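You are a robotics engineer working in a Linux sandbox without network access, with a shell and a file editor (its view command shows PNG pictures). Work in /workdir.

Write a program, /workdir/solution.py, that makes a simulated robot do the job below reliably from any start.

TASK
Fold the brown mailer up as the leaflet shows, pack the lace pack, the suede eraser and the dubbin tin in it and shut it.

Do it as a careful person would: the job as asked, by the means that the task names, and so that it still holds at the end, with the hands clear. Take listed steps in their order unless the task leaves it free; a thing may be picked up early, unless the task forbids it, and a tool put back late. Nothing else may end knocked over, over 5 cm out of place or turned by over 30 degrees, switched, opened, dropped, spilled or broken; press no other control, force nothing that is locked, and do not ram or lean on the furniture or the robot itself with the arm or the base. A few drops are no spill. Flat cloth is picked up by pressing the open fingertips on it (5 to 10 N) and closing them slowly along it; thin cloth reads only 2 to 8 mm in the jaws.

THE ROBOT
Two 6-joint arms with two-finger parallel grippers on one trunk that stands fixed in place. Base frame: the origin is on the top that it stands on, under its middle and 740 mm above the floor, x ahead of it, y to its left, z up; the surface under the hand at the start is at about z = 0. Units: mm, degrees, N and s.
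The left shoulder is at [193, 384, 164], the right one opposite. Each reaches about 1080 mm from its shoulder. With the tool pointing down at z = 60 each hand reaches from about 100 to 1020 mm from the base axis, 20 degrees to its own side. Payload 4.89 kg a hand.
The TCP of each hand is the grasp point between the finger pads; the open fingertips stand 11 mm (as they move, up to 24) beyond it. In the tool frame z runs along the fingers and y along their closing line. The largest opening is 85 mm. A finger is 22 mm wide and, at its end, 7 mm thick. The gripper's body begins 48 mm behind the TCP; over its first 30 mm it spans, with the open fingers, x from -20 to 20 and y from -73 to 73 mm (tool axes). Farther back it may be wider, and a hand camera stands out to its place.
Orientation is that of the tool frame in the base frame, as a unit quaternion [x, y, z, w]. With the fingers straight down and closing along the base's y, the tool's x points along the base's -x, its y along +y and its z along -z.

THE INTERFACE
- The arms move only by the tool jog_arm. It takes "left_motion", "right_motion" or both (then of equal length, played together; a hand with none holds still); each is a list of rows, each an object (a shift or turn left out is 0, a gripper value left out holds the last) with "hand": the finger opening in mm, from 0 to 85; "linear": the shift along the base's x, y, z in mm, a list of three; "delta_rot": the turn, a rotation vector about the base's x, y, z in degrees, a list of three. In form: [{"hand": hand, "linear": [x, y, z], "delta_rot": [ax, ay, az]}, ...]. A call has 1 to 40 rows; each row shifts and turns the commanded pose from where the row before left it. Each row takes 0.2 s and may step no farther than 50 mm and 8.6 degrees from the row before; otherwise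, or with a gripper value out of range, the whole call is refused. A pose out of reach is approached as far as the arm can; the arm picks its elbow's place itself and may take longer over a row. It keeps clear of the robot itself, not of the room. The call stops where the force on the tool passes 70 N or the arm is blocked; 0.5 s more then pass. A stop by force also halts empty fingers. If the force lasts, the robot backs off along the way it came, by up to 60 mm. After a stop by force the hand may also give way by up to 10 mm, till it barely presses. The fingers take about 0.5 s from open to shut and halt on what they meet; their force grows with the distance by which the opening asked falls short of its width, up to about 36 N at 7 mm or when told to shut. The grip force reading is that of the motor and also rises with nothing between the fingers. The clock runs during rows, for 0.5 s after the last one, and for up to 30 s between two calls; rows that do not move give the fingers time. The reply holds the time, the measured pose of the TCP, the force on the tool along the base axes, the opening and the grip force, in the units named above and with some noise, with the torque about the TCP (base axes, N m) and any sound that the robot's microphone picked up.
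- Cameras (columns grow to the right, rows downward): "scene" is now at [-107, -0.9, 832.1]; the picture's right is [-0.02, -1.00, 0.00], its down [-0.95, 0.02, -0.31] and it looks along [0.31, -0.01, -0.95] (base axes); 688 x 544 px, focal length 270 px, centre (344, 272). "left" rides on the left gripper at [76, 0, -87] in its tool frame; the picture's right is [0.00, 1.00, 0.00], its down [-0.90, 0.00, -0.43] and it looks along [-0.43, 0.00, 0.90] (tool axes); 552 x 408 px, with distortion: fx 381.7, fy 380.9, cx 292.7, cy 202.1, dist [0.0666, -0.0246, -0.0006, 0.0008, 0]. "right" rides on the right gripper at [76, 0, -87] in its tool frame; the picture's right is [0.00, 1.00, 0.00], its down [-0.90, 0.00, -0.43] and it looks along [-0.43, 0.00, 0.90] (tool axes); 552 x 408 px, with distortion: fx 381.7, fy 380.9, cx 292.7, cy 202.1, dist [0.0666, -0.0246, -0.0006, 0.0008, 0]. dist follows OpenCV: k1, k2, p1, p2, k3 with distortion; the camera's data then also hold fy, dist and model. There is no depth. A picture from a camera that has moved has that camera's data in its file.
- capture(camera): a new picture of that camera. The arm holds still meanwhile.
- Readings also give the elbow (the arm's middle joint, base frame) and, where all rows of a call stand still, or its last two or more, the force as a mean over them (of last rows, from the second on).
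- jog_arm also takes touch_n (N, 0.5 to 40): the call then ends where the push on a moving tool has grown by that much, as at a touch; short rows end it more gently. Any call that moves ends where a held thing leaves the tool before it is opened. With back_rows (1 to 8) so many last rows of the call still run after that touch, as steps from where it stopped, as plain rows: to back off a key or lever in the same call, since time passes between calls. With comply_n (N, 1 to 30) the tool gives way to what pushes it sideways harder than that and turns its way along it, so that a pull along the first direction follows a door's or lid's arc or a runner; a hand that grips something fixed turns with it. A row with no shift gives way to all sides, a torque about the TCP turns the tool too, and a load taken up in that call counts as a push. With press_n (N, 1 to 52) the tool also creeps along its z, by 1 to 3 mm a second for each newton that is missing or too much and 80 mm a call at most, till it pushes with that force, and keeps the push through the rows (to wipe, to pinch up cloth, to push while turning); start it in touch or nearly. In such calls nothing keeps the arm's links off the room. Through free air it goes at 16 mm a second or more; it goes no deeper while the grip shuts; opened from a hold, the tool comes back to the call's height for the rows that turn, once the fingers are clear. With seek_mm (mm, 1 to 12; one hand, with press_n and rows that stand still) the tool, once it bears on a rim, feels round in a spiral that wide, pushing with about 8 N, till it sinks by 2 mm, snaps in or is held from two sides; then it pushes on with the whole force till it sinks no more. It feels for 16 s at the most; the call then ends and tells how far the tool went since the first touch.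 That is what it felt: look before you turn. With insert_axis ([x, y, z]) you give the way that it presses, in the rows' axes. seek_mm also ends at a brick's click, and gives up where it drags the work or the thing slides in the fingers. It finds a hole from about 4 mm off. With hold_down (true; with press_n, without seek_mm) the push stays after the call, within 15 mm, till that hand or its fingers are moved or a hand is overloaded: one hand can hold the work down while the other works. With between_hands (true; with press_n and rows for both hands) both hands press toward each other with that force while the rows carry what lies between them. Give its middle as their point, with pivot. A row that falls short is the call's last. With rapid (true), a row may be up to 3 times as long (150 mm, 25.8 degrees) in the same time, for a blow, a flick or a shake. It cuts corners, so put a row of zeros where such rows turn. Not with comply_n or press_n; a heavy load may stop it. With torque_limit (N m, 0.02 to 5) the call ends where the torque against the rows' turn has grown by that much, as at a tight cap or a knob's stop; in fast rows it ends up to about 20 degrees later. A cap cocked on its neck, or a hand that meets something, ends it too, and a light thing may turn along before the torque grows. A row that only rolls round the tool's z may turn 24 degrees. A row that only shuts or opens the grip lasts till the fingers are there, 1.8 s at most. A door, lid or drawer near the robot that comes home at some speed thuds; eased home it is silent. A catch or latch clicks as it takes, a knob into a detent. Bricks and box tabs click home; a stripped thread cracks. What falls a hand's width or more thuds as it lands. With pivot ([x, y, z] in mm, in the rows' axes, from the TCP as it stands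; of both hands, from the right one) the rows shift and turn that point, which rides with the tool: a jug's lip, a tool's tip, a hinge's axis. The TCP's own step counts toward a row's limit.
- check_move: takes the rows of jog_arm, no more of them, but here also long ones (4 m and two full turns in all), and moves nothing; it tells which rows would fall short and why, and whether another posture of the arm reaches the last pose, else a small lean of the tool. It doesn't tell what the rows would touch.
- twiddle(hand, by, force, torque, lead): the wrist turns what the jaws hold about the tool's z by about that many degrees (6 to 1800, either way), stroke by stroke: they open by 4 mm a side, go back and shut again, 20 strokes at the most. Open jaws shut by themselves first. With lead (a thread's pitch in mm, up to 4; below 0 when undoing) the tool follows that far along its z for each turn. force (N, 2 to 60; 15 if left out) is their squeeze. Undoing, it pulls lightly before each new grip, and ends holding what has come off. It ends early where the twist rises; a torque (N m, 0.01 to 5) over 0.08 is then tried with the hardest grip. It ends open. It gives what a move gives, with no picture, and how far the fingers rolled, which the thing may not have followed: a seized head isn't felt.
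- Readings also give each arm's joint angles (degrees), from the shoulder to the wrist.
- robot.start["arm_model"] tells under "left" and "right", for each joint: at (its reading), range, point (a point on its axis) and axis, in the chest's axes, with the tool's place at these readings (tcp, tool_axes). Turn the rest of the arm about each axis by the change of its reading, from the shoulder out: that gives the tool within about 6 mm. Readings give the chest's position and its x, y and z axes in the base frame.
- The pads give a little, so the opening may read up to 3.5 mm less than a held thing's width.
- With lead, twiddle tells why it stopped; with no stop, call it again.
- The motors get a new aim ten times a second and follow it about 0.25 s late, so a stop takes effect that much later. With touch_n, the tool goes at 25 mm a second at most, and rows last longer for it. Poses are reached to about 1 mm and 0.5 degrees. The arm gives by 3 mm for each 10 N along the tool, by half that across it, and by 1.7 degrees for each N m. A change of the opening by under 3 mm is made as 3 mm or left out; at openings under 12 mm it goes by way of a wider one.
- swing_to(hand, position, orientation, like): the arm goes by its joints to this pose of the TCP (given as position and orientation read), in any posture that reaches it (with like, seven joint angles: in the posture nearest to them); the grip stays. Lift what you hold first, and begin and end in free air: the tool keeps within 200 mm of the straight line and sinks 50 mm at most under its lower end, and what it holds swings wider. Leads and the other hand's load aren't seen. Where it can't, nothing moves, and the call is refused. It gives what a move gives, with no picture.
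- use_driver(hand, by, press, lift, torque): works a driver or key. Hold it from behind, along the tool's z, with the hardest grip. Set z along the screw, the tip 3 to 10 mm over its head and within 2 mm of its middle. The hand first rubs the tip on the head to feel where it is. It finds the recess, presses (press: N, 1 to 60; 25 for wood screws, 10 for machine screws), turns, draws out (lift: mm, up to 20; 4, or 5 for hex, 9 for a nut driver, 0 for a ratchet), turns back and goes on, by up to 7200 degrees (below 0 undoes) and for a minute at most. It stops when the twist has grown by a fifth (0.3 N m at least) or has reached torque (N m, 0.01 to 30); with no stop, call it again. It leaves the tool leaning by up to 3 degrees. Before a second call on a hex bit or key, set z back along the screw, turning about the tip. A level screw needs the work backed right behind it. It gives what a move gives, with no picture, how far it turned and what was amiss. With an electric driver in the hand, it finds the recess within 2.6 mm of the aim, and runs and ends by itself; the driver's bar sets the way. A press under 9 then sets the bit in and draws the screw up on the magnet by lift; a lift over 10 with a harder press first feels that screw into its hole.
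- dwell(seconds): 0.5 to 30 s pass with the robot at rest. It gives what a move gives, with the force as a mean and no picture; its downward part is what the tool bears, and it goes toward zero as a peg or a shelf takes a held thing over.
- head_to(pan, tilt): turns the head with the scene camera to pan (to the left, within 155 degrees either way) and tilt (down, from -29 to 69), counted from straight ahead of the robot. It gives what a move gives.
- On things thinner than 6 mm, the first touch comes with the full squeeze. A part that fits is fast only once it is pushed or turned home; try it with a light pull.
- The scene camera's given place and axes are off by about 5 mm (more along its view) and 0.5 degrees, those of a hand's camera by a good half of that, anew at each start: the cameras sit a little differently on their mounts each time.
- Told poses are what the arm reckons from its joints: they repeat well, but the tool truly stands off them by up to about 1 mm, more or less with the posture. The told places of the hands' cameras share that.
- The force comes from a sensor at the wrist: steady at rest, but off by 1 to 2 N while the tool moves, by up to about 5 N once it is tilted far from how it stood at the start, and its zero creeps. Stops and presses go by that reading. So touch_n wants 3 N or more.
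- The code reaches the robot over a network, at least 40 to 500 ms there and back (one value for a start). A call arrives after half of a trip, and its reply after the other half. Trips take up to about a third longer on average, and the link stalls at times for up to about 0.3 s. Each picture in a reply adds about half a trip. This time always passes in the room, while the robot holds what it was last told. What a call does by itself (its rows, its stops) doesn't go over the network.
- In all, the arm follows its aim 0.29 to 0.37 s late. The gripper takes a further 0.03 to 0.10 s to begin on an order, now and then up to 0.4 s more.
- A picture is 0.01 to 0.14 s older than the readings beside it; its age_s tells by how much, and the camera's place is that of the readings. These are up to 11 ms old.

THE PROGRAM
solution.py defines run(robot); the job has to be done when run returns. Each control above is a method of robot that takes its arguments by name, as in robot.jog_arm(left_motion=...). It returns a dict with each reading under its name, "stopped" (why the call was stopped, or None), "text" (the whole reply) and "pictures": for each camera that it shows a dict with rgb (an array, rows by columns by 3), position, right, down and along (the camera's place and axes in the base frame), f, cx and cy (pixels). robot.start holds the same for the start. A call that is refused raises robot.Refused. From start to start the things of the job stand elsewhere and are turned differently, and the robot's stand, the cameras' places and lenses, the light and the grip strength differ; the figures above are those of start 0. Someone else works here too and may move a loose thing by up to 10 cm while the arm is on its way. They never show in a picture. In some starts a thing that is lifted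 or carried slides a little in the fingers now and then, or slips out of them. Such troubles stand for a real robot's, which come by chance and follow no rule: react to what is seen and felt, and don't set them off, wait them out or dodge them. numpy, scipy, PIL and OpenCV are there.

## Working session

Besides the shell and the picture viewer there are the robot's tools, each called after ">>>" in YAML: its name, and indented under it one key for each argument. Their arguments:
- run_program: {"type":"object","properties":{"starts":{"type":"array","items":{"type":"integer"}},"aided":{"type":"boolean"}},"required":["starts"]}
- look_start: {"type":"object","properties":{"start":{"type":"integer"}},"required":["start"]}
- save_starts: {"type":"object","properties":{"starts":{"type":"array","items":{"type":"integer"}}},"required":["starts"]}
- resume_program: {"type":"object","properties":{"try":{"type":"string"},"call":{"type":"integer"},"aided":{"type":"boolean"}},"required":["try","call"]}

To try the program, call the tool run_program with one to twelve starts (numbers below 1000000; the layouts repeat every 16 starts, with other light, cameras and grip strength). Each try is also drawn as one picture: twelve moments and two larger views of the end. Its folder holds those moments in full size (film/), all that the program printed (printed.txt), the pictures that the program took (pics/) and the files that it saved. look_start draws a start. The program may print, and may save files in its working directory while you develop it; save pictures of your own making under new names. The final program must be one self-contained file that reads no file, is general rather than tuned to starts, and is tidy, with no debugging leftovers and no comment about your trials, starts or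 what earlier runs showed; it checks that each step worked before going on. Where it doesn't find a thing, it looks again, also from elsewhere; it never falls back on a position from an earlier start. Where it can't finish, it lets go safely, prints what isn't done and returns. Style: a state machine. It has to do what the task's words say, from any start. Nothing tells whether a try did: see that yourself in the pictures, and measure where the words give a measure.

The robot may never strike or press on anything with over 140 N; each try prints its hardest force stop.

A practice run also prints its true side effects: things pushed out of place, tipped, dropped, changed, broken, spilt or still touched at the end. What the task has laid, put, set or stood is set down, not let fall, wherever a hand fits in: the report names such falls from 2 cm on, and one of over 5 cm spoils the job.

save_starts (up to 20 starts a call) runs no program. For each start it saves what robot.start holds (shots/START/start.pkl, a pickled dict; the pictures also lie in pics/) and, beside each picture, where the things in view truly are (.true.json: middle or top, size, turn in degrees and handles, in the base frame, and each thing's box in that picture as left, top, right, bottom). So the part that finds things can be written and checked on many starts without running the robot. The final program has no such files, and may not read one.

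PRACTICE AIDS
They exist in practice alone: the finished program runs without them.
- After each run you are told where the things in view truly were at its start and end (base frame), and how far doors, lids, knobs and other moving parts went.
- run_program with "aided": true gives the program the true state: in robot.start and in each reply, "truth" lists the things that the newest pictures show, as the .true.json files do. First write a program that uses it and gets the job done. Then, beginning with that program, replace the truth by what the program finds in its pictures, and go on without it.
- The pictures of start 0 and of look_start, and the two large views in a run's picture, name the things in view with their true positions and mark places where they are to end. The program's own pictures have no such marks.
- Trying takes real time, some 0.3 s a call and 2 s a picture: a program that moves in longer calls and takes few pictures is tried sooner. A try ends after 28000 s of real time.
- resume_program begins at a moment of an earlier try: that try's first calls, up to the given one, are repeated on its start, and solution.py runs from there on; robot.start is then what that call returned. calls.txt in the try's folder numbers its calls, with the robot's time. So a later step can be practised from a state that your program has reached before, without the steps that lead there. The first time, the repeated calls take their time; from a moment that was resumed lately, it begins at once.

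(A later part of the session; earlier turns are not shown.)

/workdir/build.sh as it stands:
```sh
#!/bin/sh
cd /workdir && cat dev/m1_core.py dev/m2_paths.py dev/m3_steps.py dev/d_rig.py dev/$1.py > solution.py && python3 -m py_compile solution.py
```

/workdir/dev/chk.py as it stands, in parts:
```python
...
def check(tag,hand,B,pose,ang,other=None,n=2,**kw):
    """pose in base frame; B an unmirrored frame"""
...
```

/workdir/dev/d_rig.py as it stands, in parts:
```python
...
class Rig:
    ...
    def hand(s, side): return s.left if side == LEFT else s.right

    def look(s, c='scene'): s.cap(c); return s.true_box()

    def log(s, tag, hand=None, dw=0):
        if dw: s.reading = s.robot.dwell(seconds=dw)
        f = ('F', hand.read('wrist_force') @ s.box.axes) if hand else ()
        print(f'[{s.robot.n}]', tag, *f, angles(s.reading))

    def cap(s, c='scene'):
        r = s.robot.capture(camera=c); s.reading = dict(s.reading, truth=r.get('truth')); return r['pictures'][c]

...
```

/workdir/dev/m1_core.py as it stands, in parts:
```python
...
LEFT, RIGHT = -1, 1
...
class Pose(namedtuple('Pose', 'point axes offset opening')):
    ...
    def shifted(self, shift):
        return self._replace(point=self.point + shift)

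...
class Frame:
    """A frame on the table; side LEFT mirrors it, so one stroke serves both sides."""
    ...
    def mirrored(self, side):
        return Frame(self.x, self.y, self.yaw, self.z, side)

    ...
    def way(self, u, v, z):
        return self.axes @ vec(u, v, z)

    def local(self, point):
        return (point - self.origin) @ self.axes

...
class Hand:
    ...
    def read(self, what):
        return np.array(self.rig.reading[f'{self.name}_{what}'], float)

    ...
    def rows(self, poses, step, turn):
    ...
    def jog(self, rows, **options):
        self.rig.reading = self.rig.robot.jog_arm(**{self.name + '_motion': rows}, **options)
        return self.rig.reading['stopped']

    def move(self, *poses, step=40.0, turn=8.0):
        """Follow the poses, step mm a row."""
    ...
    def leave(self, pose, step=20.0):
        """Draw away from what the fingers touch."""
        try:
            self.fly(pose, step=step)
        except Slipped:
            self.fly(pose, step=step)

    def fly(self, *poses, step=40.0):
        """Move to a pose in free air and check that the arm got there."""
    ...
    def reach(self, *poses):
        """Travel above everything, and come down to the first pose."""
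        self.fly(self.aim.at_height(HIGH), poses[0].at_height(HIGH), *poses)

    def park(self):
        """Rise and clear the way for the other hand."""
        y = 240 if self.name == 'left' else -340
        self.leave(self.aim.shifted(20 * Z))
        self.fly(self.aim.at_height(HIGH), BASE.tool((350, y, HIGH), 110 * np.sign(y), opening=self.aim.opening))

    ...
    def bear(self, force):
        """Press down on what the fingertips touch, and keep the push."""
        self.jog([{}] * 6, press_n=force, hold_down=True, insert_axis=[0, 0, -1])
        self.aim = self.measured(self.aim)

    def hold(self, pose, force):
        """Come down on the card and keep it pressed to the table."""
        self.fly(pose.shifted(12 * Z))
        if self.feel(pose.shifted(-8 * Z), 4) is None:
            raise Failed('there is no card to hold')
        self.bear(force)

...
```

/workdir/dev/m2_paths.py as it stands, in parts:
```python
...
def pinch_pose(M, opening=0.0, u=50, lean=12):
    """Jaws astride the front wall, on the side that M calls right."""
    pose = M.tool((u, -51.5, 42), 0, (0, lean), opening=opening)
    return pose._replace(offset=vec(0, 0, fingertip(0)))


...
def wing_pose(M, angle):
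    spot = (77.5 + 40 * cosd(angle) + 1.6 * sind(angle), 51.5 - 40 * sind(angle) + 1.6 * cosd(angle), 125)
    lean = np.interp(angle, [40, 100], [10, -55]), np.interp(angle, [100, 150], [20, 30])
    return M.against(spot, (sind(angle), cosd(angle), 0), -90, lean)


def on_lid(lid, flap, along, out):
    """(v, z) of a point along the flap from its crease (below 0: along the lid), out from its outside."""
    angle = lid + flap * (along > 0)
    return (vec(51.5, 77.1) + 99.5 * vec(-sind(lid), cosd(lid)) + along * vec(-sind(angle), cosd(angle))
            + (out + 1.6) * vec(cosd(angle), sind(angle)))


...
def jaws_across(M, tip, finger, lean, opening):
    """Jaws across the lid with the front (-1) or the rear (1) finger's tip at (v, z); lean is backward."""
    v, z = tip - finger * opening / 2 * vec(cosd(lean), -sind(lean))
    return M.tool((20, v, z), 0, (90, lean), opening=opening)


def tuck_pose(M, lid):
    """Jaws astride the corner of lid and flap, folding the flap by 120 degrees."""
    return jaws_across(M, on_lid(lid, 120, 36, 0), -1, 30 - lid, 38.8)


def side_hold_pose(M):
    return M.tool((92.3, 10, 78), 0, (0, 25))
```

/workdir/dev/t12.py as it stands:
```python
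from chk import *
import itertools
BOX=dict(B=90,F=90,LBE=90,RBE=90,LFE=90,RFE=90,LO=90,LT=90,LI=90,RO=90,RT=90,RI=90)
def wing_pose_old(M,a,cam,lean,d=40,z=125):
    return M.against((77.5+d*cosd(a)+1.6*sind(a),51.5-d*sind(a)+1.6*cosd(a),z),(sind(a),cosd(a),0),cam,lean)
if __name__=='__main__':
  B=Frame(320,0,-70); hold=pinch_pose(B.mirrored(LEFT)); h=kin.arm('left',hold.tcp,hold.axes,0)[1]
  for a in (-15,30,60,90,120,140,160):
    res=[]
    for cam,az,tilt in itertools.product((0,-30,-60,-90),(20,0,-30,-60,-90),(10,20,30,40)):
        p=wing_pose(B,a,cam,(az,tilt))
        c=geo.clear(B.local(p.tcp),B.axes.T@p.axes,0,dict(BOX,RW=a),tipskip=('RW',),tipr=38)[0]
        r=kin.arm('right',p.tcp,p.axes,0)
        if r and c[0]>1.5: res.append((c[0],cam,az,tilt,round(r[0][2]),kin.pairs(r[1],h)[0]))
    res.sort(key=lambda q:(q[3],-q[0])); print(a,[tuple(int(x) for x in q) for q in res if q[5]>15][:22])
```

>>> resume_program:
  try: "040_start0"
  call: 277
  aided: true

```text
start 0: the program ran to its end; ended at 663 s after 47 calls; force stops 0; side effects: kit box front is still touched; picture: runs/041_start0/film.png
truly, at the start (base frame, mm): brown mailer middle [152.0, -126.0, 2.0], turned -92.0 degrees; lace pack middle [188.0, 274.0, 12.0], turned -89.0 degrees; brown mailer inside top [156.0, -126.0, 3.0], turned -92.0 degrees; suede eraser middle [132.0, 271.0, 12.0], turned -84.0 degrees; dubbin tin middle [64.0, 267.0, 13.0], turned -87.0 degrees; mailer leaflet middle [542.0, -4.0, 133.0], turned -85.0 degrees; brown mailer left lid wing middle [332.0, -29.0, 2.0], turned to 0.0 degrees (shut 90.0, open 0.0); brown mailer left back ear middle [244.0, -22.0, 2.0], turned to 0.0 degrees (shut 90.0, open 0.0); orange t-shirt middle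 [351.0, 300.0, 30.0], its own corners (two of the hem, then the upper outer ends) [[274.0, 321.0, 2.0], [340.0, 271.0, 4.0], [339.0, 214.0, 1.0], [296.0, 389.0, 1.0]], the middle of its top edge [450.0, 275.0, 9.0], 18% lying open; brown mailer tuck flap middle [412.0, -137.0, 2.0], turned to -0.0 degrees (shut 90.0, open 0.0); brown mailer lid middle [329.0, -133.0, 2.0], turned to -0.0 degrees (shut 90.0, open 0.0); brown mailer left inner wall middle [161.0, 81.0, 2.0], turned to 0.0 degrees (shut 90.0, open 0.0); brown mailer left wall top middle [159.0, 41.0, 2.0], turned to 0.0 degrees (shut 90.0, open 0.0); brown mailer left outer wall middle [158.0, 0.0, 2.0], turned to -0.0 degrees (shut 90.0, open 0.0); brown mailer back wall middle [241.0, -129.0, 2.0], turned to -0.0 degrees (shut 90.0, open 0.0); door middle [664.0, 950.0, 259.0], turned to 0.0 degrees (shut 0.0, open 100.0)
truly, at the end (base frame, mm): brown mailer middle [315.0, -20.0, 2.0], turned -82.0 degrees; lace pack middle [188.0, 274.0, 12.0], turned -89.0 degrees; brown mailer inside top [319.0, -20.0, 3.0], turned -82.0 degrees; suede eraser middle [132.0, 271.0, 12.0], turned -84.0 degrees; dubbin tin middle [64.0, 267.0, 13.0], turned -87.0 degrees; brown mailer front wall middle [264.0, -27.0, 39.0], turned to 90.2 degrees (shut 90.0, open 0.0); brown mailer left front ear middle [275.0, 60.0, 38.0], turned to 89.5 degrees (shut 90.0, open 0.0); brown mailer left wall top middle [303.0, 64.0, 77.0], turned to 89.7 degrees (shut 90.0, open 0.0); brown mailer left inner wall middle [304.0, 61.0, 40.0], turned to 89.7 degrees (shut 90.0, open 0.0); brown mailer left outer wall middle [303.0, 68.0, 39.0], turned to 89.6 degrees (shut 90.0, open 0.0); brown mailer back wall middle [366.0, -13.0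, 39.0], turned to 90.9 degrees (shut 90.0, open 0.0); brown mailer lid middle [369.0, -13.0, 127.0], turned to -5.6 degrees (shut 90.0, open 0.0); brown mailer right front ear middle [299.0, -108.0, 38.0], turned to 89.5 degrees (shut 90.0, open 0.0); brown mailer right inner wall middle [327.0, -101.0, 40.0], turned to 85.9 degrees (shut 90.0, open 0.0); brown mailer right wall top middle [327.0, -104.0, 76.0], turned to 93.6 degrees (shut 90.0, open 0.0); brown mailer right outer wall middle [328.0, -108.0, 39.0], turned to 89.7 degrees (shut 90.0, open 0.0)
truly, parts that move: brown mailer left lid wing turns from 90 (shut) to 0 (open) degrees: 0 at the start, 0 to 152.7 on the way, 79 at the end; brown mailer left back ear turns from 90 (shut) to 0 (open) degrees: 0 at the start, 0 to 90 on the way, 89.5 at the end; brown mailer tuck flap turns from 90 (shut) to 0 (open) degrees: -0 at the start, -0 to 102.3 on the way, 47.2 at the end; brown mailer lid turns from 90 (shut) to 0 (open) degrees: -0 at the start, -36.2 to 6.1 on the way, -5.6 at the end; brown mailer left inner wall turns from 90 (shut) to 0 (open) degrees: 0 at the start, 0 to 110 on the way, 89.7 at the end; brown mailer left wall top turns from 90 (shut) to 0 (open) degrees: 0 at the start, 0 to 97.9 on the way, 89.7 at the end; brown mailer left outer wall turns from 90 (shut) to 0 (open) degrees: -0 at the start, -0 to 90.3 on the way, 89.6 at the end; brown mailer back wall turns from 90 (shut) to 0 (open) degrees: -0 at the start, -0 to 91 on the way, 90.9 at the end
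y-82.0 t2 | FW=91 LIW=90 LLW=92 LOW=90 LWT=90 L=6 RBE=90 RFE=90 RIW=86 ROW=90 RWT=94
[11] 160 F [-0.9 -1.2  0.8] M[316.0, -20.0, 2.0] y-83.0 t0 | FW=90 LIW=90 LLW=153 LWT=90 L=-2 RBE=90 RFE=90 RIW=86 ROW=90 RWT=94 TF=1
[13] back F [ 1.3 -0.3  0.4] M[315.0, -20.0, 2.0] y-82.0 t0 | FW=90 LBE=90 LIW=90 LLW=79 LOW=90 LWT=90 RBE=90 RFE=90 RIW=86 ROW=90 RWT=94
[16] wing M[315.0, -20.0, 2.0] y-82.0 t0 | BW=90 FW=90 LFE=90 LIW=90 L=-1 RBE=90 RFE=90 RIW=86 ROW=90 RWT=94
[23] ('pinched', array(3.)) F [ 0.8 -0.4  0.2] M[316.0, -20.0, 2.0] y-82.0 t0 | BW=90 FW=90 LBE=90 LFE=90 LIW=90 LLW=79 LOW=90 LWT=90 L=-1 RFE=90 RIW=86
[25] 90 F [1.2 1.5 0.1] M[315.0, -20.0, 3.0] y-82.0 t1 | FW=91 LBE=90 LFE=90 LIW=90 LLW=79 LOW=90 LWT=90 L=6 RLW=91 ROW=90 RWT=94
[26] 160 F [ 1.  -1.3 -0.2] M[316.0, -20.0, 2.0] y-82.0 t0 | FW=90 LBE=90 LFE=90 LIW=90 LLW=79 LOW=90 LWT=90 L=-2 RLW=153 RWT=94 TF=1
[28] back F [-1.1  0.8 -0.6] M[316.0, -20.0, 2.0] y-82.0 t0 | FW=90 LBE=89 LFE=90 LIW=90 LLW=79 LOW=90 LWT=90 RIW=86 RLW=79 ROW=90 RWT=94
[31] wing M[315.0, -20.0, 2.0] y-82.0 t0 | BW=90 FW=90 LBE=89 LFE=90 LIW=90 LOW=90 LWT=90 L=-1 RFE=90 RIW=86 RWT=94
[32] astride F [-0.9  1.1  1. ] M[316.0, -20.0, 2.0] y-82.0 t0 | BW=90 FW=90 LBE=89 LFE=90 LIW=90 LOW=90 LWT=90 L=-1 RFE=90 RLW=79 TF=1
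[34] ('pinched', array(3.)) F [-0.3  0.6  0.2] M[316.0, -20.0, 2.0] y-82.0 t0 | BW=89 FW=90 LBE=89 LFE=90 LIW=90 LOW=90 LWT=90 L=-1 RFE=90 RLW=79 TF=2
[35] (-15, 30) F [-0.5 -2.1  2.9] M[316.0, -20.0, 2.0] y-82.0 t0 | BW=86 FW=90 LBE=89 LFE=90 LIW=90 LOW=90 LWT=90 L=-6 RFE=90 RLW=79 TF=24
[36] (-28, 60) F [-1.7 -1.7  7.1] M[317.0, -20.0, 2.0] y-82.0 t0 | BW=85 FW=89 LBE=89 LFE=90 LIW=90 LOW=90 LWT=90 L=-16 RFE=90 RLW=79 TF=54
[37] (-38, 85) F [-1.8 -0.3  7.1] M[316.0, -20.0, 2.0] y-82.0 t0 | BW=86 FW=89 LBE=89 LFE=90 LIW=90 LOW=90 LWT=90 L=-30 RFE=90 RLW=79 TF=81
[38] (-42, 105) F [-2.2  0.2  8.7] M[316.0, -20.0, 2.0] y-82.0 t0 | BW=88 FW=90 LBE=89 LFE=90 LIW=90 LOW=90 LWT=90 L=-36 RLW=79 RWT=94 TF=102
[39] top F [2.8 0.8 1.3] M[316.0, -20.0, 2.0] y-82.0 t0 | BW=88 FW=90 LBE=89 LFE=90 LIW=90 LOW=90 LWT=90 L=-36 RLW=79 RWT=94 TF=102
[40] back F [-0.   0.6  1.5] M[315.0, -20.0, 2.0] y-82.0 t0 | BW=91 FW=90 LBE=90 LFE=90 LIW=90 LOW=90 LWT=90 L=3 RFE=90 RLW=79 TF=46
[41] open F [-0.4 -0.7  0.9] M[315.0, -20.0, 2.0] y-82.0 t0 | BW=91 FW=90 LBE=90 LFE=90 LIW=90 LOW=90 LWT=90 L=-6 RFE=90 RLW=79 TF=47
[47] flap M[315.0, -20.0, 2.0] y-82.0 t0 | BW=91 FW=90 LBE=90 LFE=90 LIW=90 LOW=90 LWT=90 L=-6 RFE=90 RIW=86 RWT=94
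```

View /workdir/runs/041_start0/film.png

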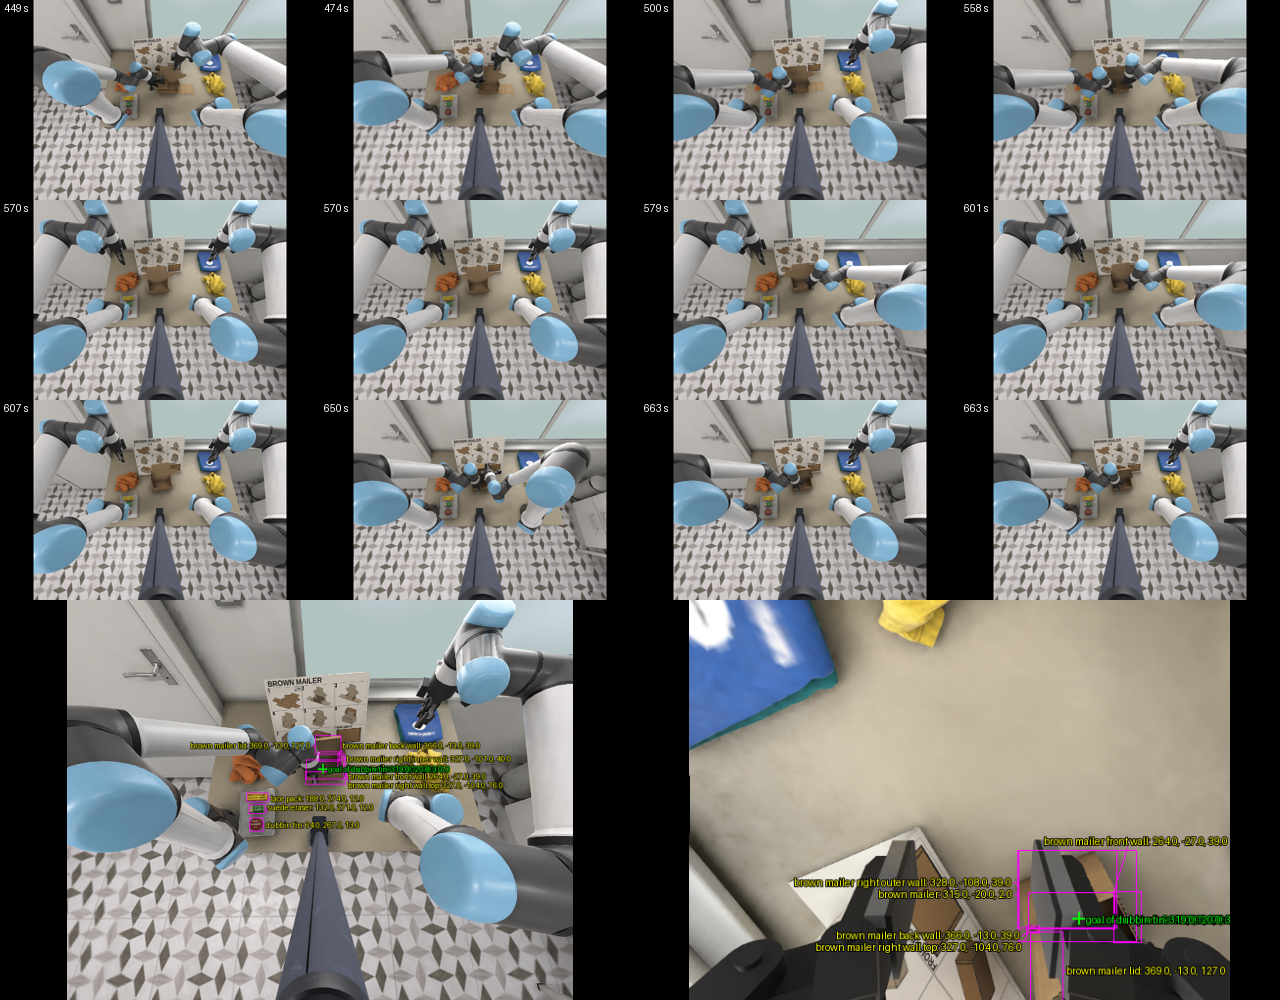

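```bash
cd /workdir && head -12 runs/041_start0/printed.txt; tail -50 runs/041_start0/calls.txt | cut -c1-150 | awk 'NR%3==0'
```

```text
[4] ('pinched', array(3.)) F [-0.1 -0.1  4.3] M[292.0, 10.0, 2.0] y-85.0 t0 | BW=89 FW=90 LFE=90 LIW=89 RBE=90 RFE=90 RIW=85 ROW=90 RWT=94
[5] slid F [-1.5  0.1  1.7] M[315.0, -20.0, 2.0] y-82.0 t0 | BW=89 FW=90 LFE=90 LIW=89 RBE=90 RFE=90 RIW=85 ROW=90 RWT=94
[7] S4 M[315.0, -20.0, 2.0] y-82.0 t0 | BW=89 FW=90 LFE=90 LIW=89 RBE=90 RFE=90 RIW=85 ROW=90 RWT=94
[10] 90 F [-1.2  1.   0.8] M[315.0, -20.0, 3.0] y-82.0 t2 | FW=91 LIW=90 LLW=92 LOW=90 LWT=90 L=6 RBE=90 RFE=90 RIW=86 ROW=90 RWT=94
[11] 160 F [-0.9 -1.2  0.8] M[316.0, -20.0, 2.0] y-83.0 t0 | FW=90 LIW=90 LLW=153 LWT=90 L=-2 RBE=90 RFE=90 RIW=86 ROW=90 RWT=94 TF=1
[13] back F [ 1.3 -0.3  0.4] M[315.0, -20.0, 2.0] y-82.0 t0 | FW=90 LBE=90 LIW=90 LLW=79 LOW=90 LWT=90 RBE=90 RFE=90 RIW=86 ROW=90 RWT=94
[16] wing M[315.0, -20.0, 2.0] y-82.0 t0 | BW=90 FW=90 LFE=90 LIW=90 L=-1 RBE=90 RFE=90 RIW=86 ROW=90 RWT=94
[23] ('pinched', array(3.)) F [ 0.8 -0.4  0.2] M[316.0, -20.0, 2.0] y-82.0 t0 | BW=90 FW=90 LBE=90 LFE=90 LIW=90 LLW=79 LOW=90 LWT=90 L=-1 RFE=90 RIW=86
[25] 90 F [1.2 1.5 0.1] M[315.0, -20.0, 3.0] y-82.0 t1 | FW=91 LBE=90 LFE=90 LIW=90 LLW=79 LOW=90 LWT=90 L=6 RLW=91 ROW=90 RWT=94
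[26] 160 F [ 1.  -1.3 -0.2] M[316.0, -20.0, 2.0] y-82.0 t0 | FW=90 LBE=90 LFE=90 LIW=90 LLW=79 LOW=90 LWT=90 L=-2 RLW=153 RWT=94 TF=1
[28] back F [-1.1  0.8 -0.6] M[316.0, -20.0, 2.0] y-82.0 t0 | FW=90 LBE=89 LFE=90 LIW=90 LLW=79 LOW=90 LWT=90 RIW=86 RLW=79 ROW=90 RWT=94
[31] wing M[315.0, -20.0, 2.0] y-82.0 t0 | BW=90 FW=90 LBE=89 LFE=90 LIW=90 LOW=90 LWT=90 L=-1 RFE=90 RIW=86 RWT=94
277 569.5 s capture
280 574.6 s jog_arm
283 579.0 s jog_arm
286 584.1 s jog_arm
289 594.3 s jog_arm
292 600.8 s jog_arm
295 604.0 s jog_arm
298 611.3 s jog_arm
301 618.2 s jog_arm
304 628.4 s jog_arm
307 634.5 s jog_arm
310 638.8 s jog_arm
313 644.8 s jog_arm
316 649.5 s capture
319 656.7 s jog_arm
322 661.5 s jog_arm
```

```bash
cd /workdir
cat > dev/e15.py <<'EOF'
def run(robot):
    r = Rig(robot); L, R = r.left, r.right
    B = Frame(315.5, -20, -82); r.box = B; M = B.mirrored(LEFT)
    L.aim = L.aim._replace(opening=0)
    L.jog([{'hand': 25}] * 4); L.aim = L.aim._replace(opening=25)
    L.leave(L.aim.shifted(M.way(5, -3, 50)))
    L.fly(L.aim.shifted(M.way(90, -20, 30)))
    L.hold(side_hold_pose(M), 22); r.look(); r.log('held', L)
    front = lambda l, f, lean, g: jaws_across(B, on_lid(l, f, 36, 0), -1, lean, g)
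    rear = lambda l, d, lean, g: jaws_across(B, on_lid(l, 0, -d, 0), 1, lean, g)
    R.reach(front(-8, 30, 24, 80))
    path = [(-8, 30, 24, 80), (0, 52, 24, 80), (8, 75, 24, 80), (10, 95, 22, 70), (10, 110, 20, 52), (10, 120, 20, 38.8)]
    for a, b in zip(path, path[1:]):
        R.move(*[front(*q) for q in np.linspace(a, b, 6)], step=6, turn=4); r.log(b, R)
    r.cap('right'); r.cap()
    for a, b in ((10, 30), (30, 45), (45, 54), (54, 62)):
        R.move(*[tuck_pose(B, q) for q in np.linspace(a, b, 6)], step=6, turn=4); r.log(b, R)
    r.cap()
    path = [(62, 36, -32, 38.8), (66, 36, -5, 62), (78, 30, 0, 62), (86, 25, 0, 62), (90, 25, 0, 62)]
    for a, b in zip(path, path[1:]):
        s = R.jog(R.rows([rear(*q) for q in np.linspace(a, b, 6)], 6, 4)); R.aim = rear(*b); print(s); r.log(b, R)
    for f in (6, 12):
        R.bear(f); r.log((f, B.local(R.aim.point)), R)
    R.leave(R.aim.shifted(10 * Z)); r.cap(); r.log('off', R, 2)
    R.park(); r.cap(); r.log('off', R, 2)
    L.park(); r.cap(); r.log('off', R, 5)
EOF
./build.sh e15
```

```text
(no output)
```

>>> resume_program:
  try: "041_start0"
  call: 324
  aided: true

```text
start 0: the program crashed; ended at 693 s after 17 calls; force stops 0; side effects: kit box lid is still touched; kit box flap is still touched; kit box left side is still touched; kit box left roll is still touched; picture: runs/042_start0/film.png
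truly, at the start (base frame, mm): brown mailer middle [152.0, -126.0, 2.0], turned -92.0 degrees; lace pack middle [188.0, 274.0, 12.0], turned -89.0 degrees; brown mailer inside top [156.0, -126.0, 3.0], turned -92.0 degrees; suede eraser middle [132.0, 271.0, 12.0], turned -84.0 degrees; dubbin tin middle [64.0, 267.0, 13.0], turned -87.0 degrees; mailer leaflet middle [542.0, -4.0, 133.0], turned -85.0 degrees; brown mailer left lid wing middle [332.0, -29.0, 2.0], turned to 0.0 degrees (shut 90.0, open 0.0); brown mailer left back ear middle [244.0, -22.0, 2.0], turned to 0.0 degrees (shut 90.0, open 0.0); orange t-shirt middle [351.0, 300.0, 30.0], its own corners (two of the hem, then the upper outer ends) [[274.0, 321.0, 2.0], [340.0, 271.0, 4.0], [339.0, 214.0, 1.0], [296.0, 389.0, 1.0]], the middle of its top edge [450.0, 275.0, 9.0], 18% lying open; brown mailer tuck flap middle [412.0, -137.0, 2.0], turned to -0.0 degrees (shut 90.0, open 0.0); brown mailer lid middle [329.0, -133.0, 2.0], turned to -0.0 degrees (shut 90.0, open 0.0); brown mailer left inner wall middle [161.0, 81.0, 2.0], turned to 0.0 degrees (shut 90.0, open 0.0); brown mailer left wall top middle [159.0, 41.0, 2.0], turned to 0.0 degrees (shut 90.0, open 0.0); brown mailer left outer wall middle [158.0, 0.0, 2.0], turned to -0.0 degrees (shut 90.0, open 0.0); brown mailer back wall middle [241.0, -129.0, 2.0], turned to -0.0 degrees (shut 90.0, open 0.0); door middle [664.0, 950.0, 259.0], turned to 0.0 degrees (shut 0.0, open 100.0)
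truly, at the end (base frame, mm): brown mailer middle [312.0, -22.0, 2.0], turned -86.0 degrees; lace pack middle [188.0, 274.0, 12.0], turned -89.0 degrees; brown mailer inside top [316.0, -22.0, 3.0], turned -86.0 degrees; suede eraser middle [132.0, 271.0, 12.0], turned -84.0 degrees; dubbin tin middle [64.0, 267.0, 13.0], turned -87.0 degrees; brown mailer left wall top middle [306.0, 62.0, 76.0], turned to 90.1 degrees (shut 90.0, open 0.0); brown mailer tuck flap middle [311.0, -23.0, 145.0], turned to 124.7 degrees (shut 90.0, open 0.0); brown mailer left lid wing middle [316.0, 60.0, 115.0], turned to 80.4 degrees (shut 90.0, open 0.0); brown mailer lid middle [347.0, -20.0, 124.0], turned to 16.6 degrees (shut 90.0, open 0.0); brown mailer left outer wall middle [306.0, 65.0, 39.0], turned to 90.3 degrees (shut 90.0, open 0.0); brown mailer right lid wing middle [327.0, -104.0, 115.0], turned to 79.2 degrees (shut 90.0, open 0.0); brown mailer right wall top middle [317.0, -107.0, 76.0], turned to 95.0 degrees (shut 90.0, open 0.0); brown mailer back wall middle [363.0, -19.0, 39.0], turned to 91.0 degrees (shut 90.0, open 0.0); brown mailer front wall middle [261.0, -26.0, 39.0], turned to 90.2 degrees (shut 90.0, open 0.0); brown mailer right inner wall middle [317.0, -104.0, 39.0], turned to 84.4 degrees (shut 90.0, open 0.0); brown mailer right outer wall middle [318.0, -111.0, 39.0], turned to 89.7 degrees (shut 90.0, open 0.0)
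truly, parts that move: brown mailer left lid wing turns from 90 (shut) to 0 (open) degrees: 0 at the start, 0 to 152.7 on the way, 80.4 at the end; brown mailer left back ear turns from 90 (shut) to 0 (open) degrees: 0 at the start, 0 to 0 on the way, 0 at the end; brown mailer tuck flap turns from 90 (shut) to 0 (open) degrees: -0 at the start, -0 to 124.7 on the way, 124.7 at the end; brown mailer lid turns from 90 (shut) to 0 (open) degrees: -0 at the start, -36.2 to 16.6 on the way, 16.6 at the end; brown mailer left inner wall turns from 90 (shut) to 0 (open) degrees: 0 at the start, 0 to 89.8 on the way, 89.8 at the end; brown mailer left wall top turns from 90 (shut) to 0 (open) degrees: 0 at the start, 0 to 90.1 on the way, 90.1 at the end; brown mailer left outer wall turns from 90 (shut) to 0 (open) degrees: -0 at the start, -0 to 90.3 on the way, 90.3 at the end; brown mailer back wall turns from 90 (shut) to 0 (open) degrees: -0 at the start, -0 to 91 on the way, 91 at the end
[8] held F [-1.5 -5.8 21.6] M[317.0, -22.0, 2.0] y-83.0 t0 | BW=91 FW=90 LFE=90 LIW=90 LLW=79 LOW=90 LWT=90 L=-6 RLW=79 RWT=94 TF=47
[10] (0, 52, 24, 80) F [0.6 2.6 0.5] M[317.0, -22.0, 2.0] y-83.0 t0 | BW=91 FW=90 LFE=90 LIW=90 LLW=79 LOW=90 LWT=90 L=-2 RLW=79 RWT=94 TF=55
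[11] (8, 75, 24, 80) F [0.9 1.3 2.4] M[317.0, -22.0, 2.0] y-83.0 t0 | BW=91 FW=90 LFE=90 LIW=90 LLW=79 LOW=90 LWT=90 L=6 RLW=79 RWT=94 TF=74
[12] (10, 95, 22, 70) F [1.1 0.8 2.3] M[317.0, -22.0, 2.0] y-83.0 t0 | BW=91 FW=90 LFE=90 LIW=90 LLW=79 LOW=90 LWT=90 L=8 RLW=79 RWT=94 TF=92
[13] (10, 110, 20, 52) F [0.2 1.4 3. ] M[317.0, -22.0, 2.0] y-83.0 t0 | BW=91 FW=90 LFE=90 LIW=90 LLW=79 LOW=90 LWT=90 L=8 RLW=79 RWT=94 TF=106
[14] (10, 120, 20, 38.8) F [1.  2.9 2.4] M[318.0, -22.0, 2.0] y-83.0 t0 | BW=91 FW=90 LFE=90 LIW=90 LLW=79 LOW=90 LWT=90 L=8 RLW=79 RWT=94 TF=117
Traceback (most recent call last):
  File "solution.py", line 580, in run
    R.move(*[tuck_pose(B, q) for q in np.linspace(a, b, 6)], step=6, turn=4); r.log(b, R)
    ~~~~~~^^^^^^^^^^^^^^^^^^^^^^^^^^^^^^^^^^^^^^^^^^^^^^^^^^^^^^^^^^^^^^^^^^
  File "solution.py", line 153, in move
    raise (Slipped if 'left the tool' in stopped else Failed)(f'{self.name} arm {stopped}')
<run_path>.Slipped: right arm stopped in row 8 (right hand): the held thing left the tool; the commanded pose is now the measured one
```

```bash
cd /workdir && ls runs/042_start0/pics runs/042_start0/film; cat dev/mont.py; tail -5 runs/042_start0/calls.txt
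```

```text
runs/042_start0/film:
00_569s.png
01_601s.png
02_601s.png
03_634s.png
04_634s.png
05_663s.png
06_663s.png
07_676s.png
08_676s.png
09_690s.png
10_690s.png
11_693s.png

runs/042_start0/pics:
384_scene.json
384_scene.png
392_scene.json
392_scene.png
399_right.json
399_right.png
400_scene.json
400_scene.png
import sys
from PIL import Image, ImageDraw
def mont(files, out, cols=3, scale=1.0, rot=False):
    ims=[Image.open(f).convert('RGB') for f in files]
    if rot: ims=[i.rotate(180) for i in ims]
    ims=[i.resize((int(i.width*scale),int(i.height*scale)),Image.LANCZOS) for i in ims]
    w=max(i.width for i in ims); h=max(i.height for i in ims)
    W=Image.new('RGB',(w*min(cols,len(ims)),h*((len(ims)+cols-1)//cols)))
    for k,i in enumerate(ims):
        ImageDraw.Draw(i).text((3,3),files[k].split('/')[-1],fill=(255,0,0))
        W.paste(i,((k%cols)*w,(k//cols)*h))
    W.save(out)
if __name__=='__main__':
    out=sys.argv[1]; cols=int(sys.argv[2]); scale=float(sys.argv[3]); fs=sys.argv[4:]
    r = fs[0]=='rot'
    mont(fs[1:] if r else fs,out,cols,scale,r)
337 687.8 s jog_arm
338 689.8 s jog_arm
339 689.9 s capture
340 690.0 s capture
341 692.6 s jog_arm
```

View /workdir/runs/042_start0/film.png

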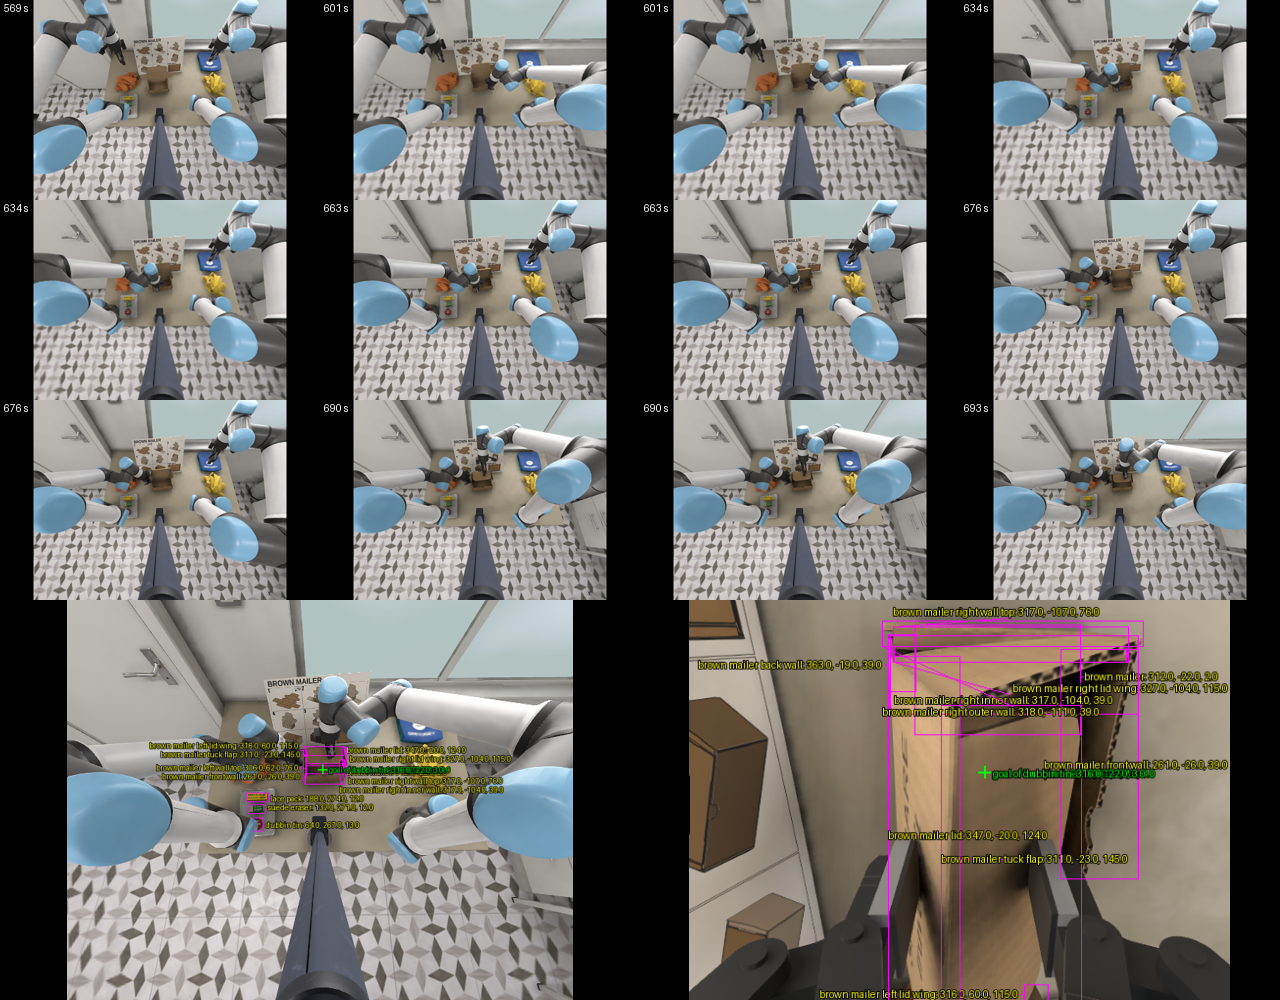

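```bash
cd /workdir
python3 - <<'EOF'
s=open('dev/m2_paths.py').read()
s=s.replace("lean = np.interp(angle, [40, 100], [10, -55]), np.interp(angle, [100, 150], [20, 30])","lean = np.interp(angle, [40, 100, 170], [10, -55, -62]), np.interp(angle, [100, 170], [20, 32])")
open('dev/m2_paths.py','w').write(s)
EOF
cd dev && cat > t15.py <<'EOF'
from chk import *
from t12 import BOX
B=Frame(315,-20,-82)
for a in (100,130,150,165,180,190):
    check(a,'right',B,wing_pose(B,a),dict(BOX,RW=min(a,178)),other=pinch_pose(B.mirrored(LEFT),0,38,8),skip=('RW',),n=3)
    check(a,'left',B,wing_pose(B.mirrored(LEFT),a),dict(BOX,LW=min(a,178)),other=pinch_pose(B),skip=('LW',),n=3)
EOF
python3 t15.py; cd ..
cat > dev/e16.py <<'EOF'
def run(robot):
    r = Rig(robot); L, R = r.left, r.right
    B = Frame(315.5, -20, -82); r.box = B; M = B; hand = R
    R.aim = R.aim._replace(opening=0); L.aim = L.aim._replace(opening=0); r.cap()
    hand.reach(wing_pose(M, -25))
    hand.move(*[wing_pose(M, a) for a in np.linspace(-20, 70, 16)], step=8)
    for top in (168, 174, 180, 186, 192):
        hand.move(*[wing_pose(M, a) for a in np.linspace(75, top, 14)], step=8); r.log(top, hand)
        hand.move(*[wing_pose(M, a) for a in np.linspace(top, 70, 12)], step=8); r.log('back', hand, 1)
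    r.cap('right'); r.cap('left')
EOF
./build.sh e16
```

```text
100 r el141 q6 85 q7 22 self(84.0, 'w3-fa') post194.0 leaf144 low278 [(26.0, 'flap', 'lamp'), (28.9, 'lid', 'fin'), (41.4, 'RT', 'fin')] (45.0, 'link-lamp')
100 l el137 q6 94 q7 49 self(84.0, 'w3-fa') post154.0 leaf152 low278 [(26.0, 'flap', 'lamp'), (28.9, 'lid', 'fin'), (41.4, 'LT', 'fin')] (65.0, 'link-lamp')
130 r el143 q6 86 q7 26 self(84.0, 'w3-fa') post185.0 leaf145 low271 [(25.5, 'flap', 'lamp'), (26.9, 'lid', 'fin'), (42.7, 'RT', 'fin')] (31.0, 'link-lamp')
130 l el138 q6 98 q7 52 self(83.0, 'w3-fa') post142.0 leaf151 low271 [(25.5, 'flap', 'lamp'), (26.9, 'lid', 'fin'), (42.7, 'LT', 'fin')] (51.0, 'link-lamp')
150 r el143 q6 87 q7 29 self(84.0, 'w3-fa') post178.0 leaf141 low261 [(19.7, 'lid', 'fin'), (23.0, 'flap', 'lamp'), (47.7, 'RT', 'fin')] (26.0, 'link-lamp')
150 l el137 q6 101 q7 54 self(83.0, 'w3-fa') post140.0 leaf145 low265 [(19.7, 'lid', 'fin'), (23.0, 'flap', 'lamp'), (47.7, 'LT', 'fin')] (44.0, 'link-lamp')
165 r el143 q6 89 q7 30 self(84.0, 'w3-fa') post176.0 leaf135 low250 [(11.0, 'lid', 'fin'), (19.1, 'flap', 'lamp'), (50.4, 'B', 'fin')] (26.0, 'link-lamp')
165 l el137 q6 103 q7 54 self(82.0, 'w3-fa') post143.0 leaf138 low255 [(11.0, 'lid', 'fin'), (19.1, 'flap', 'lamp'), (50.4, 'B', 'fin')] (43.0, 'link-lamp')
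180 r el142 q6 89 q7 30 self(84.0, 'w3-fa') post181.0 leaf127 low247 [(0.0, 'lid', 'fin'), (9.8, 'flap', 'lamp'), (45.4, 'B', 'fin')] (30.0, 'link-body')
180 l el136 q6 103 q7 54 self(82.0, 'w3-fa') post151.0 leaf130 low251 [(0.0, 'lid', 'fin'), (9.8, 'flap', 'lamp'), (45.4, 'B', 'fin')] (47.0, 'link-lamp')
190 r el142 q6 89 q7 30 self(84.0, 'w3-fa') post185.0 leaf122 low247 [(-0.9, 'lid', 'fin'), (3.9, 'flap', 'lamp'), (43.2, 'B', 'fin')] (33.0, 'link-body')
190 l el136 q6 103 q7 53 self(82.0, 'w3-fa') post156.0 leaf125 low251 [(-0.9, 'lid', 'fin'), (3.9, 'flap', 'lamp'), (43.2, 'B', 'fin')] (50.0, 'link-lamp')
```

>>> resume_program:
  try: "041_start0"
  call: 300
  aided: true

```text
start 0: the program ran to its end; ended at 667 s after 20 calls; force stops 0; side effects: kit box front is still touched; picture: runs/043_start0/film.png
truly, at the start (base frame, mm): brown mailer middle [152.0, -126.0, 2.0], turned -92.0 degrees; lace pack middle [188.0, 274.0, 12.0], turned -89.0 degrees; brown mailer inside top [156.0, -126.0, 3.0], turned -92.0 degrees; suede eraser middle [132.0, 271.0, 12.0], turned -84.0 degrees; dubbin tin middle [64.0, 267.0, 13.0], turned -87.0 degrees; mailer leaflet middle [542.0, -4.0, 133.0], turned -85.0 degrees; brown mailer left lid wing middle [332.0, -29.0, 2.0], turned to 0.0 degrees (shut 90.0, open 0.0); brown mailer left back ear middle [244.0, -22.0, 2.0], turned to 0.0 degrees (shut 90.0, open 0.0); orange t-shirt middle [351.0, 300.0, 30.0], its own corners (two of the hem, then the upper outer ends) [[274.0, 321.0, 2.0], [340.0, 271.0, 4.0], [339.0, 214.0, 1.0], [296.0, 389.0, 1.0]], the middle of its top edge [450.0, 275.0, 9.0], 18% lying open; brown mailer tuck flap middle [412.0, -137.0, 2.0], turned to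 -0.0 degrees (shut 90.0, open 0.0); brown mailer lid middle [329.0, -133.0, 2.0], turned to -0.0 degrees (shut 90.0, open 0.0); brown mailer left inner wall middle [161.0, 81.0, 2.0], turned to 0.0 degrees (shut 90.0, open 0.0); brown mailer left wall top middle [159.0, 41.0, 2.0], turned to 0.0 degrees (shut 90.0, open 0.0); brown mailer left outer wall middle [158.0, 0.0, 2.0], turned to -0.0 degrees (shut 90.0, open 0.0); brown mailer back wall middle [241.0, -129.0, 2.0], turned to -0.0 degrees (shut 90.0, open 0.0); door middle [664.0, 950.0, 259.0], turned to 0.0 degrees (shut 0.0, open 100.0)
truly, at the end (base frame, mm): brown mailer middle [316.0, -20.0, 2.0], turned -82.0 degrees; lace pack middle [188.0, 274.0, 12.0], turned -89.0 degrees; brown mailer inside top [320.0, -20.0, 3.0], turned -82.0 degrees; suede eraser middle [132.0, 271.0, 12.0], turned -84.0 degrees; dubbin tin middle [64.0, 267.0, 13.0], turned -87.0 degrees; brown mailer right lid wing middle [353.0, -88.0, 127.0], turned to 99.8 degrees (shut 90.0, open 0.0); brown mailer front wall middle [265.0, -27.0, 39.0], turned to 89.8 degrees (shut 90.0, open 0.0); brown mailer left front ear middle [275.0, 60.0, 38.0], turned to 89.5 degrees (shut 90.0, open 0.0); brown mailer left wall top middle [304.0, 64.0, 77.0], turned to 89.7 degrees (shut 90.0, open 0.0); brown mailer left inner wall middle [304.0, 60.0, 40.0], turned to 89.7 degrees (shut 90.0, open 0.0); brown mailer left outer wall middle [303.0, 68.0, 39.0], turned to 89.6 degrees (shut 90.0, open 0.0); brown mailer right wall top middle [328.0, -104.0, 77.0], turned to 93.7 degrees (shut 90.0, open 0.0); brown mailer left back ear middle [333.0, 68.0, 38.0], turned to 89.4 degrees (shut 90.0, open 0.0); brown mailer left lid wing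 middle [332.0, 65.0, 126.0], turned to 79.0 degrees (shut 90.0, open 0.0); brown mailer right outer wall middle [328.0, -108.0, 39.0], turned to 89.6 degrees (shut 90.0, open 0.0); brown mailer right inner wall middle [327.0, -101.0, 40.0], turned to 85.7 degrees (shut 90.0, open 0.0)
truly, parts that move: brown mailer left lid wing turns from 90 (shut) to 0 (open) degrees: 0 at the start, 0 to 152.7 on the way, 79 at the end; brown mailer left back ear turns from 90 (shut) to 0 (open) degrees: 0 at the start, 0 to 89.4 on the way, 89.4 at the end; brown mailer tuck flap turns from 90 (shut) to 0 (open) degrees: -0 at the start, -0 to 1.2 on the way, 1.1 at the end; brown mailer lid turns from 90 (shut) to 0 (open) degrees: -0 at the start, -5.7 to 6 on the way, -5.7 at the end; brown mailer left inner wall turns from 90 (shut) to 0 (open) degrees: 0 at the start, 0 to 89.7 on the way, 89.7 at the end; brown mailer left wall top turns from 90 (shut) to 0 (open) degrees: 0 at the start, 0 to 90.1 on the way, 89.7 at the end; brown mailer left outer wall turns from 90 (shut) to 0 (open) degrees: -0 at the start, -0 to 89.6 on the way, 89.6 at the end; brown mailer back wall turns from 90 (shut) to 0 (open) degrees: -0 at the start, -0 to 91 on the way, 89 at the end
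[4] 168 F [ 0.1 -0.9 -0.4] M[316.0, -20.0, 2.0] y-82.0 t0 | FW=90 LFE=90 LIW=90 LLW=79 LOW=90 LWT=90 L=-3 RIW=86 RLW=160 RWT=94 TF=1
[6] back F [-1.2  0.6  0.2] M[316.0, -20.0, 2.0] y-82.0 t0 | BW=89 FW=90 LFE=90 LIW=90 LLW=79 LOW=90 LWT=90 RIW=86 RLW=83 ROW=90 RWT=94
[7] 174 F [-0.3 -1.9  0.1] M[316.0, -20.0, 2.0] y-82.0 t0 | FW=90 LFE=90 LIW=90 LLW=79 LOW=90 LWT=90 L=-3 RIW=86 RLW=166 RWT=94 TF=1
[9] back F [-1.8  0.6 -0.5] M[316.0, -20.0, 2.0] y-82.0 t0 | BW=89 FW=90 LFE=90 LIW=90 LLW=79 LOW=90 LWT=90 RIW=86 RLW=89 ROW=90 RWT=94
[10] 180 F [-0.3 -1.6 -0.3] M[316.0, -20.0, 2.0] y-82.0 t0 | BW=89 FW=90 LFE=90 LIW=90 LLW=79 LOW=90 LWT=90 L=-3 RLW=172 RWT=94 TF=1
[12] back F [-1.8  0.3 -0.1] M[316.0, -20.0, 2.0] y-82.0 t0 | BW=89 FW=90 LFE=90 LIW=90 LLW=79 LOW=90 LWT=90 RIW=86 RLW=95 ROW=90 RWT=94
[13] 186 F [ 0.  -1.4  0.7] M[316.0, -20.0, 2.0] y-82.0 t0 | BW=88 FW=90 LFE=90 LIW=90 LLW=79 LOW=90 LWT=90 L=-5 RLW=172 RWT=94 TF=1
[15] back F [-1.   0.2 -0.4] M[316.0, -20.0, 2.0] y-82.0 t0 | BW=89 FW=90 LFE=90 LIW=90 LLW=79 LOW=90 LWT=90 RIW=86 RLW=98 ROW=90 RWT=94
[16] 192 F [-0.3 -2.3  0.1] M[316.0, -20.0, 2.0] y-82.0 t0 | BW=88 FW=90 LFE=90 LIW=90 LLW=79 LOW=90 LWT=90 L=-6 RLW=172 RWT=94 TF=1
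[18] back F [-0.5  1.2 -0.7] M[316.0, -20.0, 2.0] y-82.0 t0 | BW=89 FW=90 LFE=90 LIW=90 LLW=79 LOW=90 LWT=90 RIW=86 RLW=100 ROW=90 RWT=94
```

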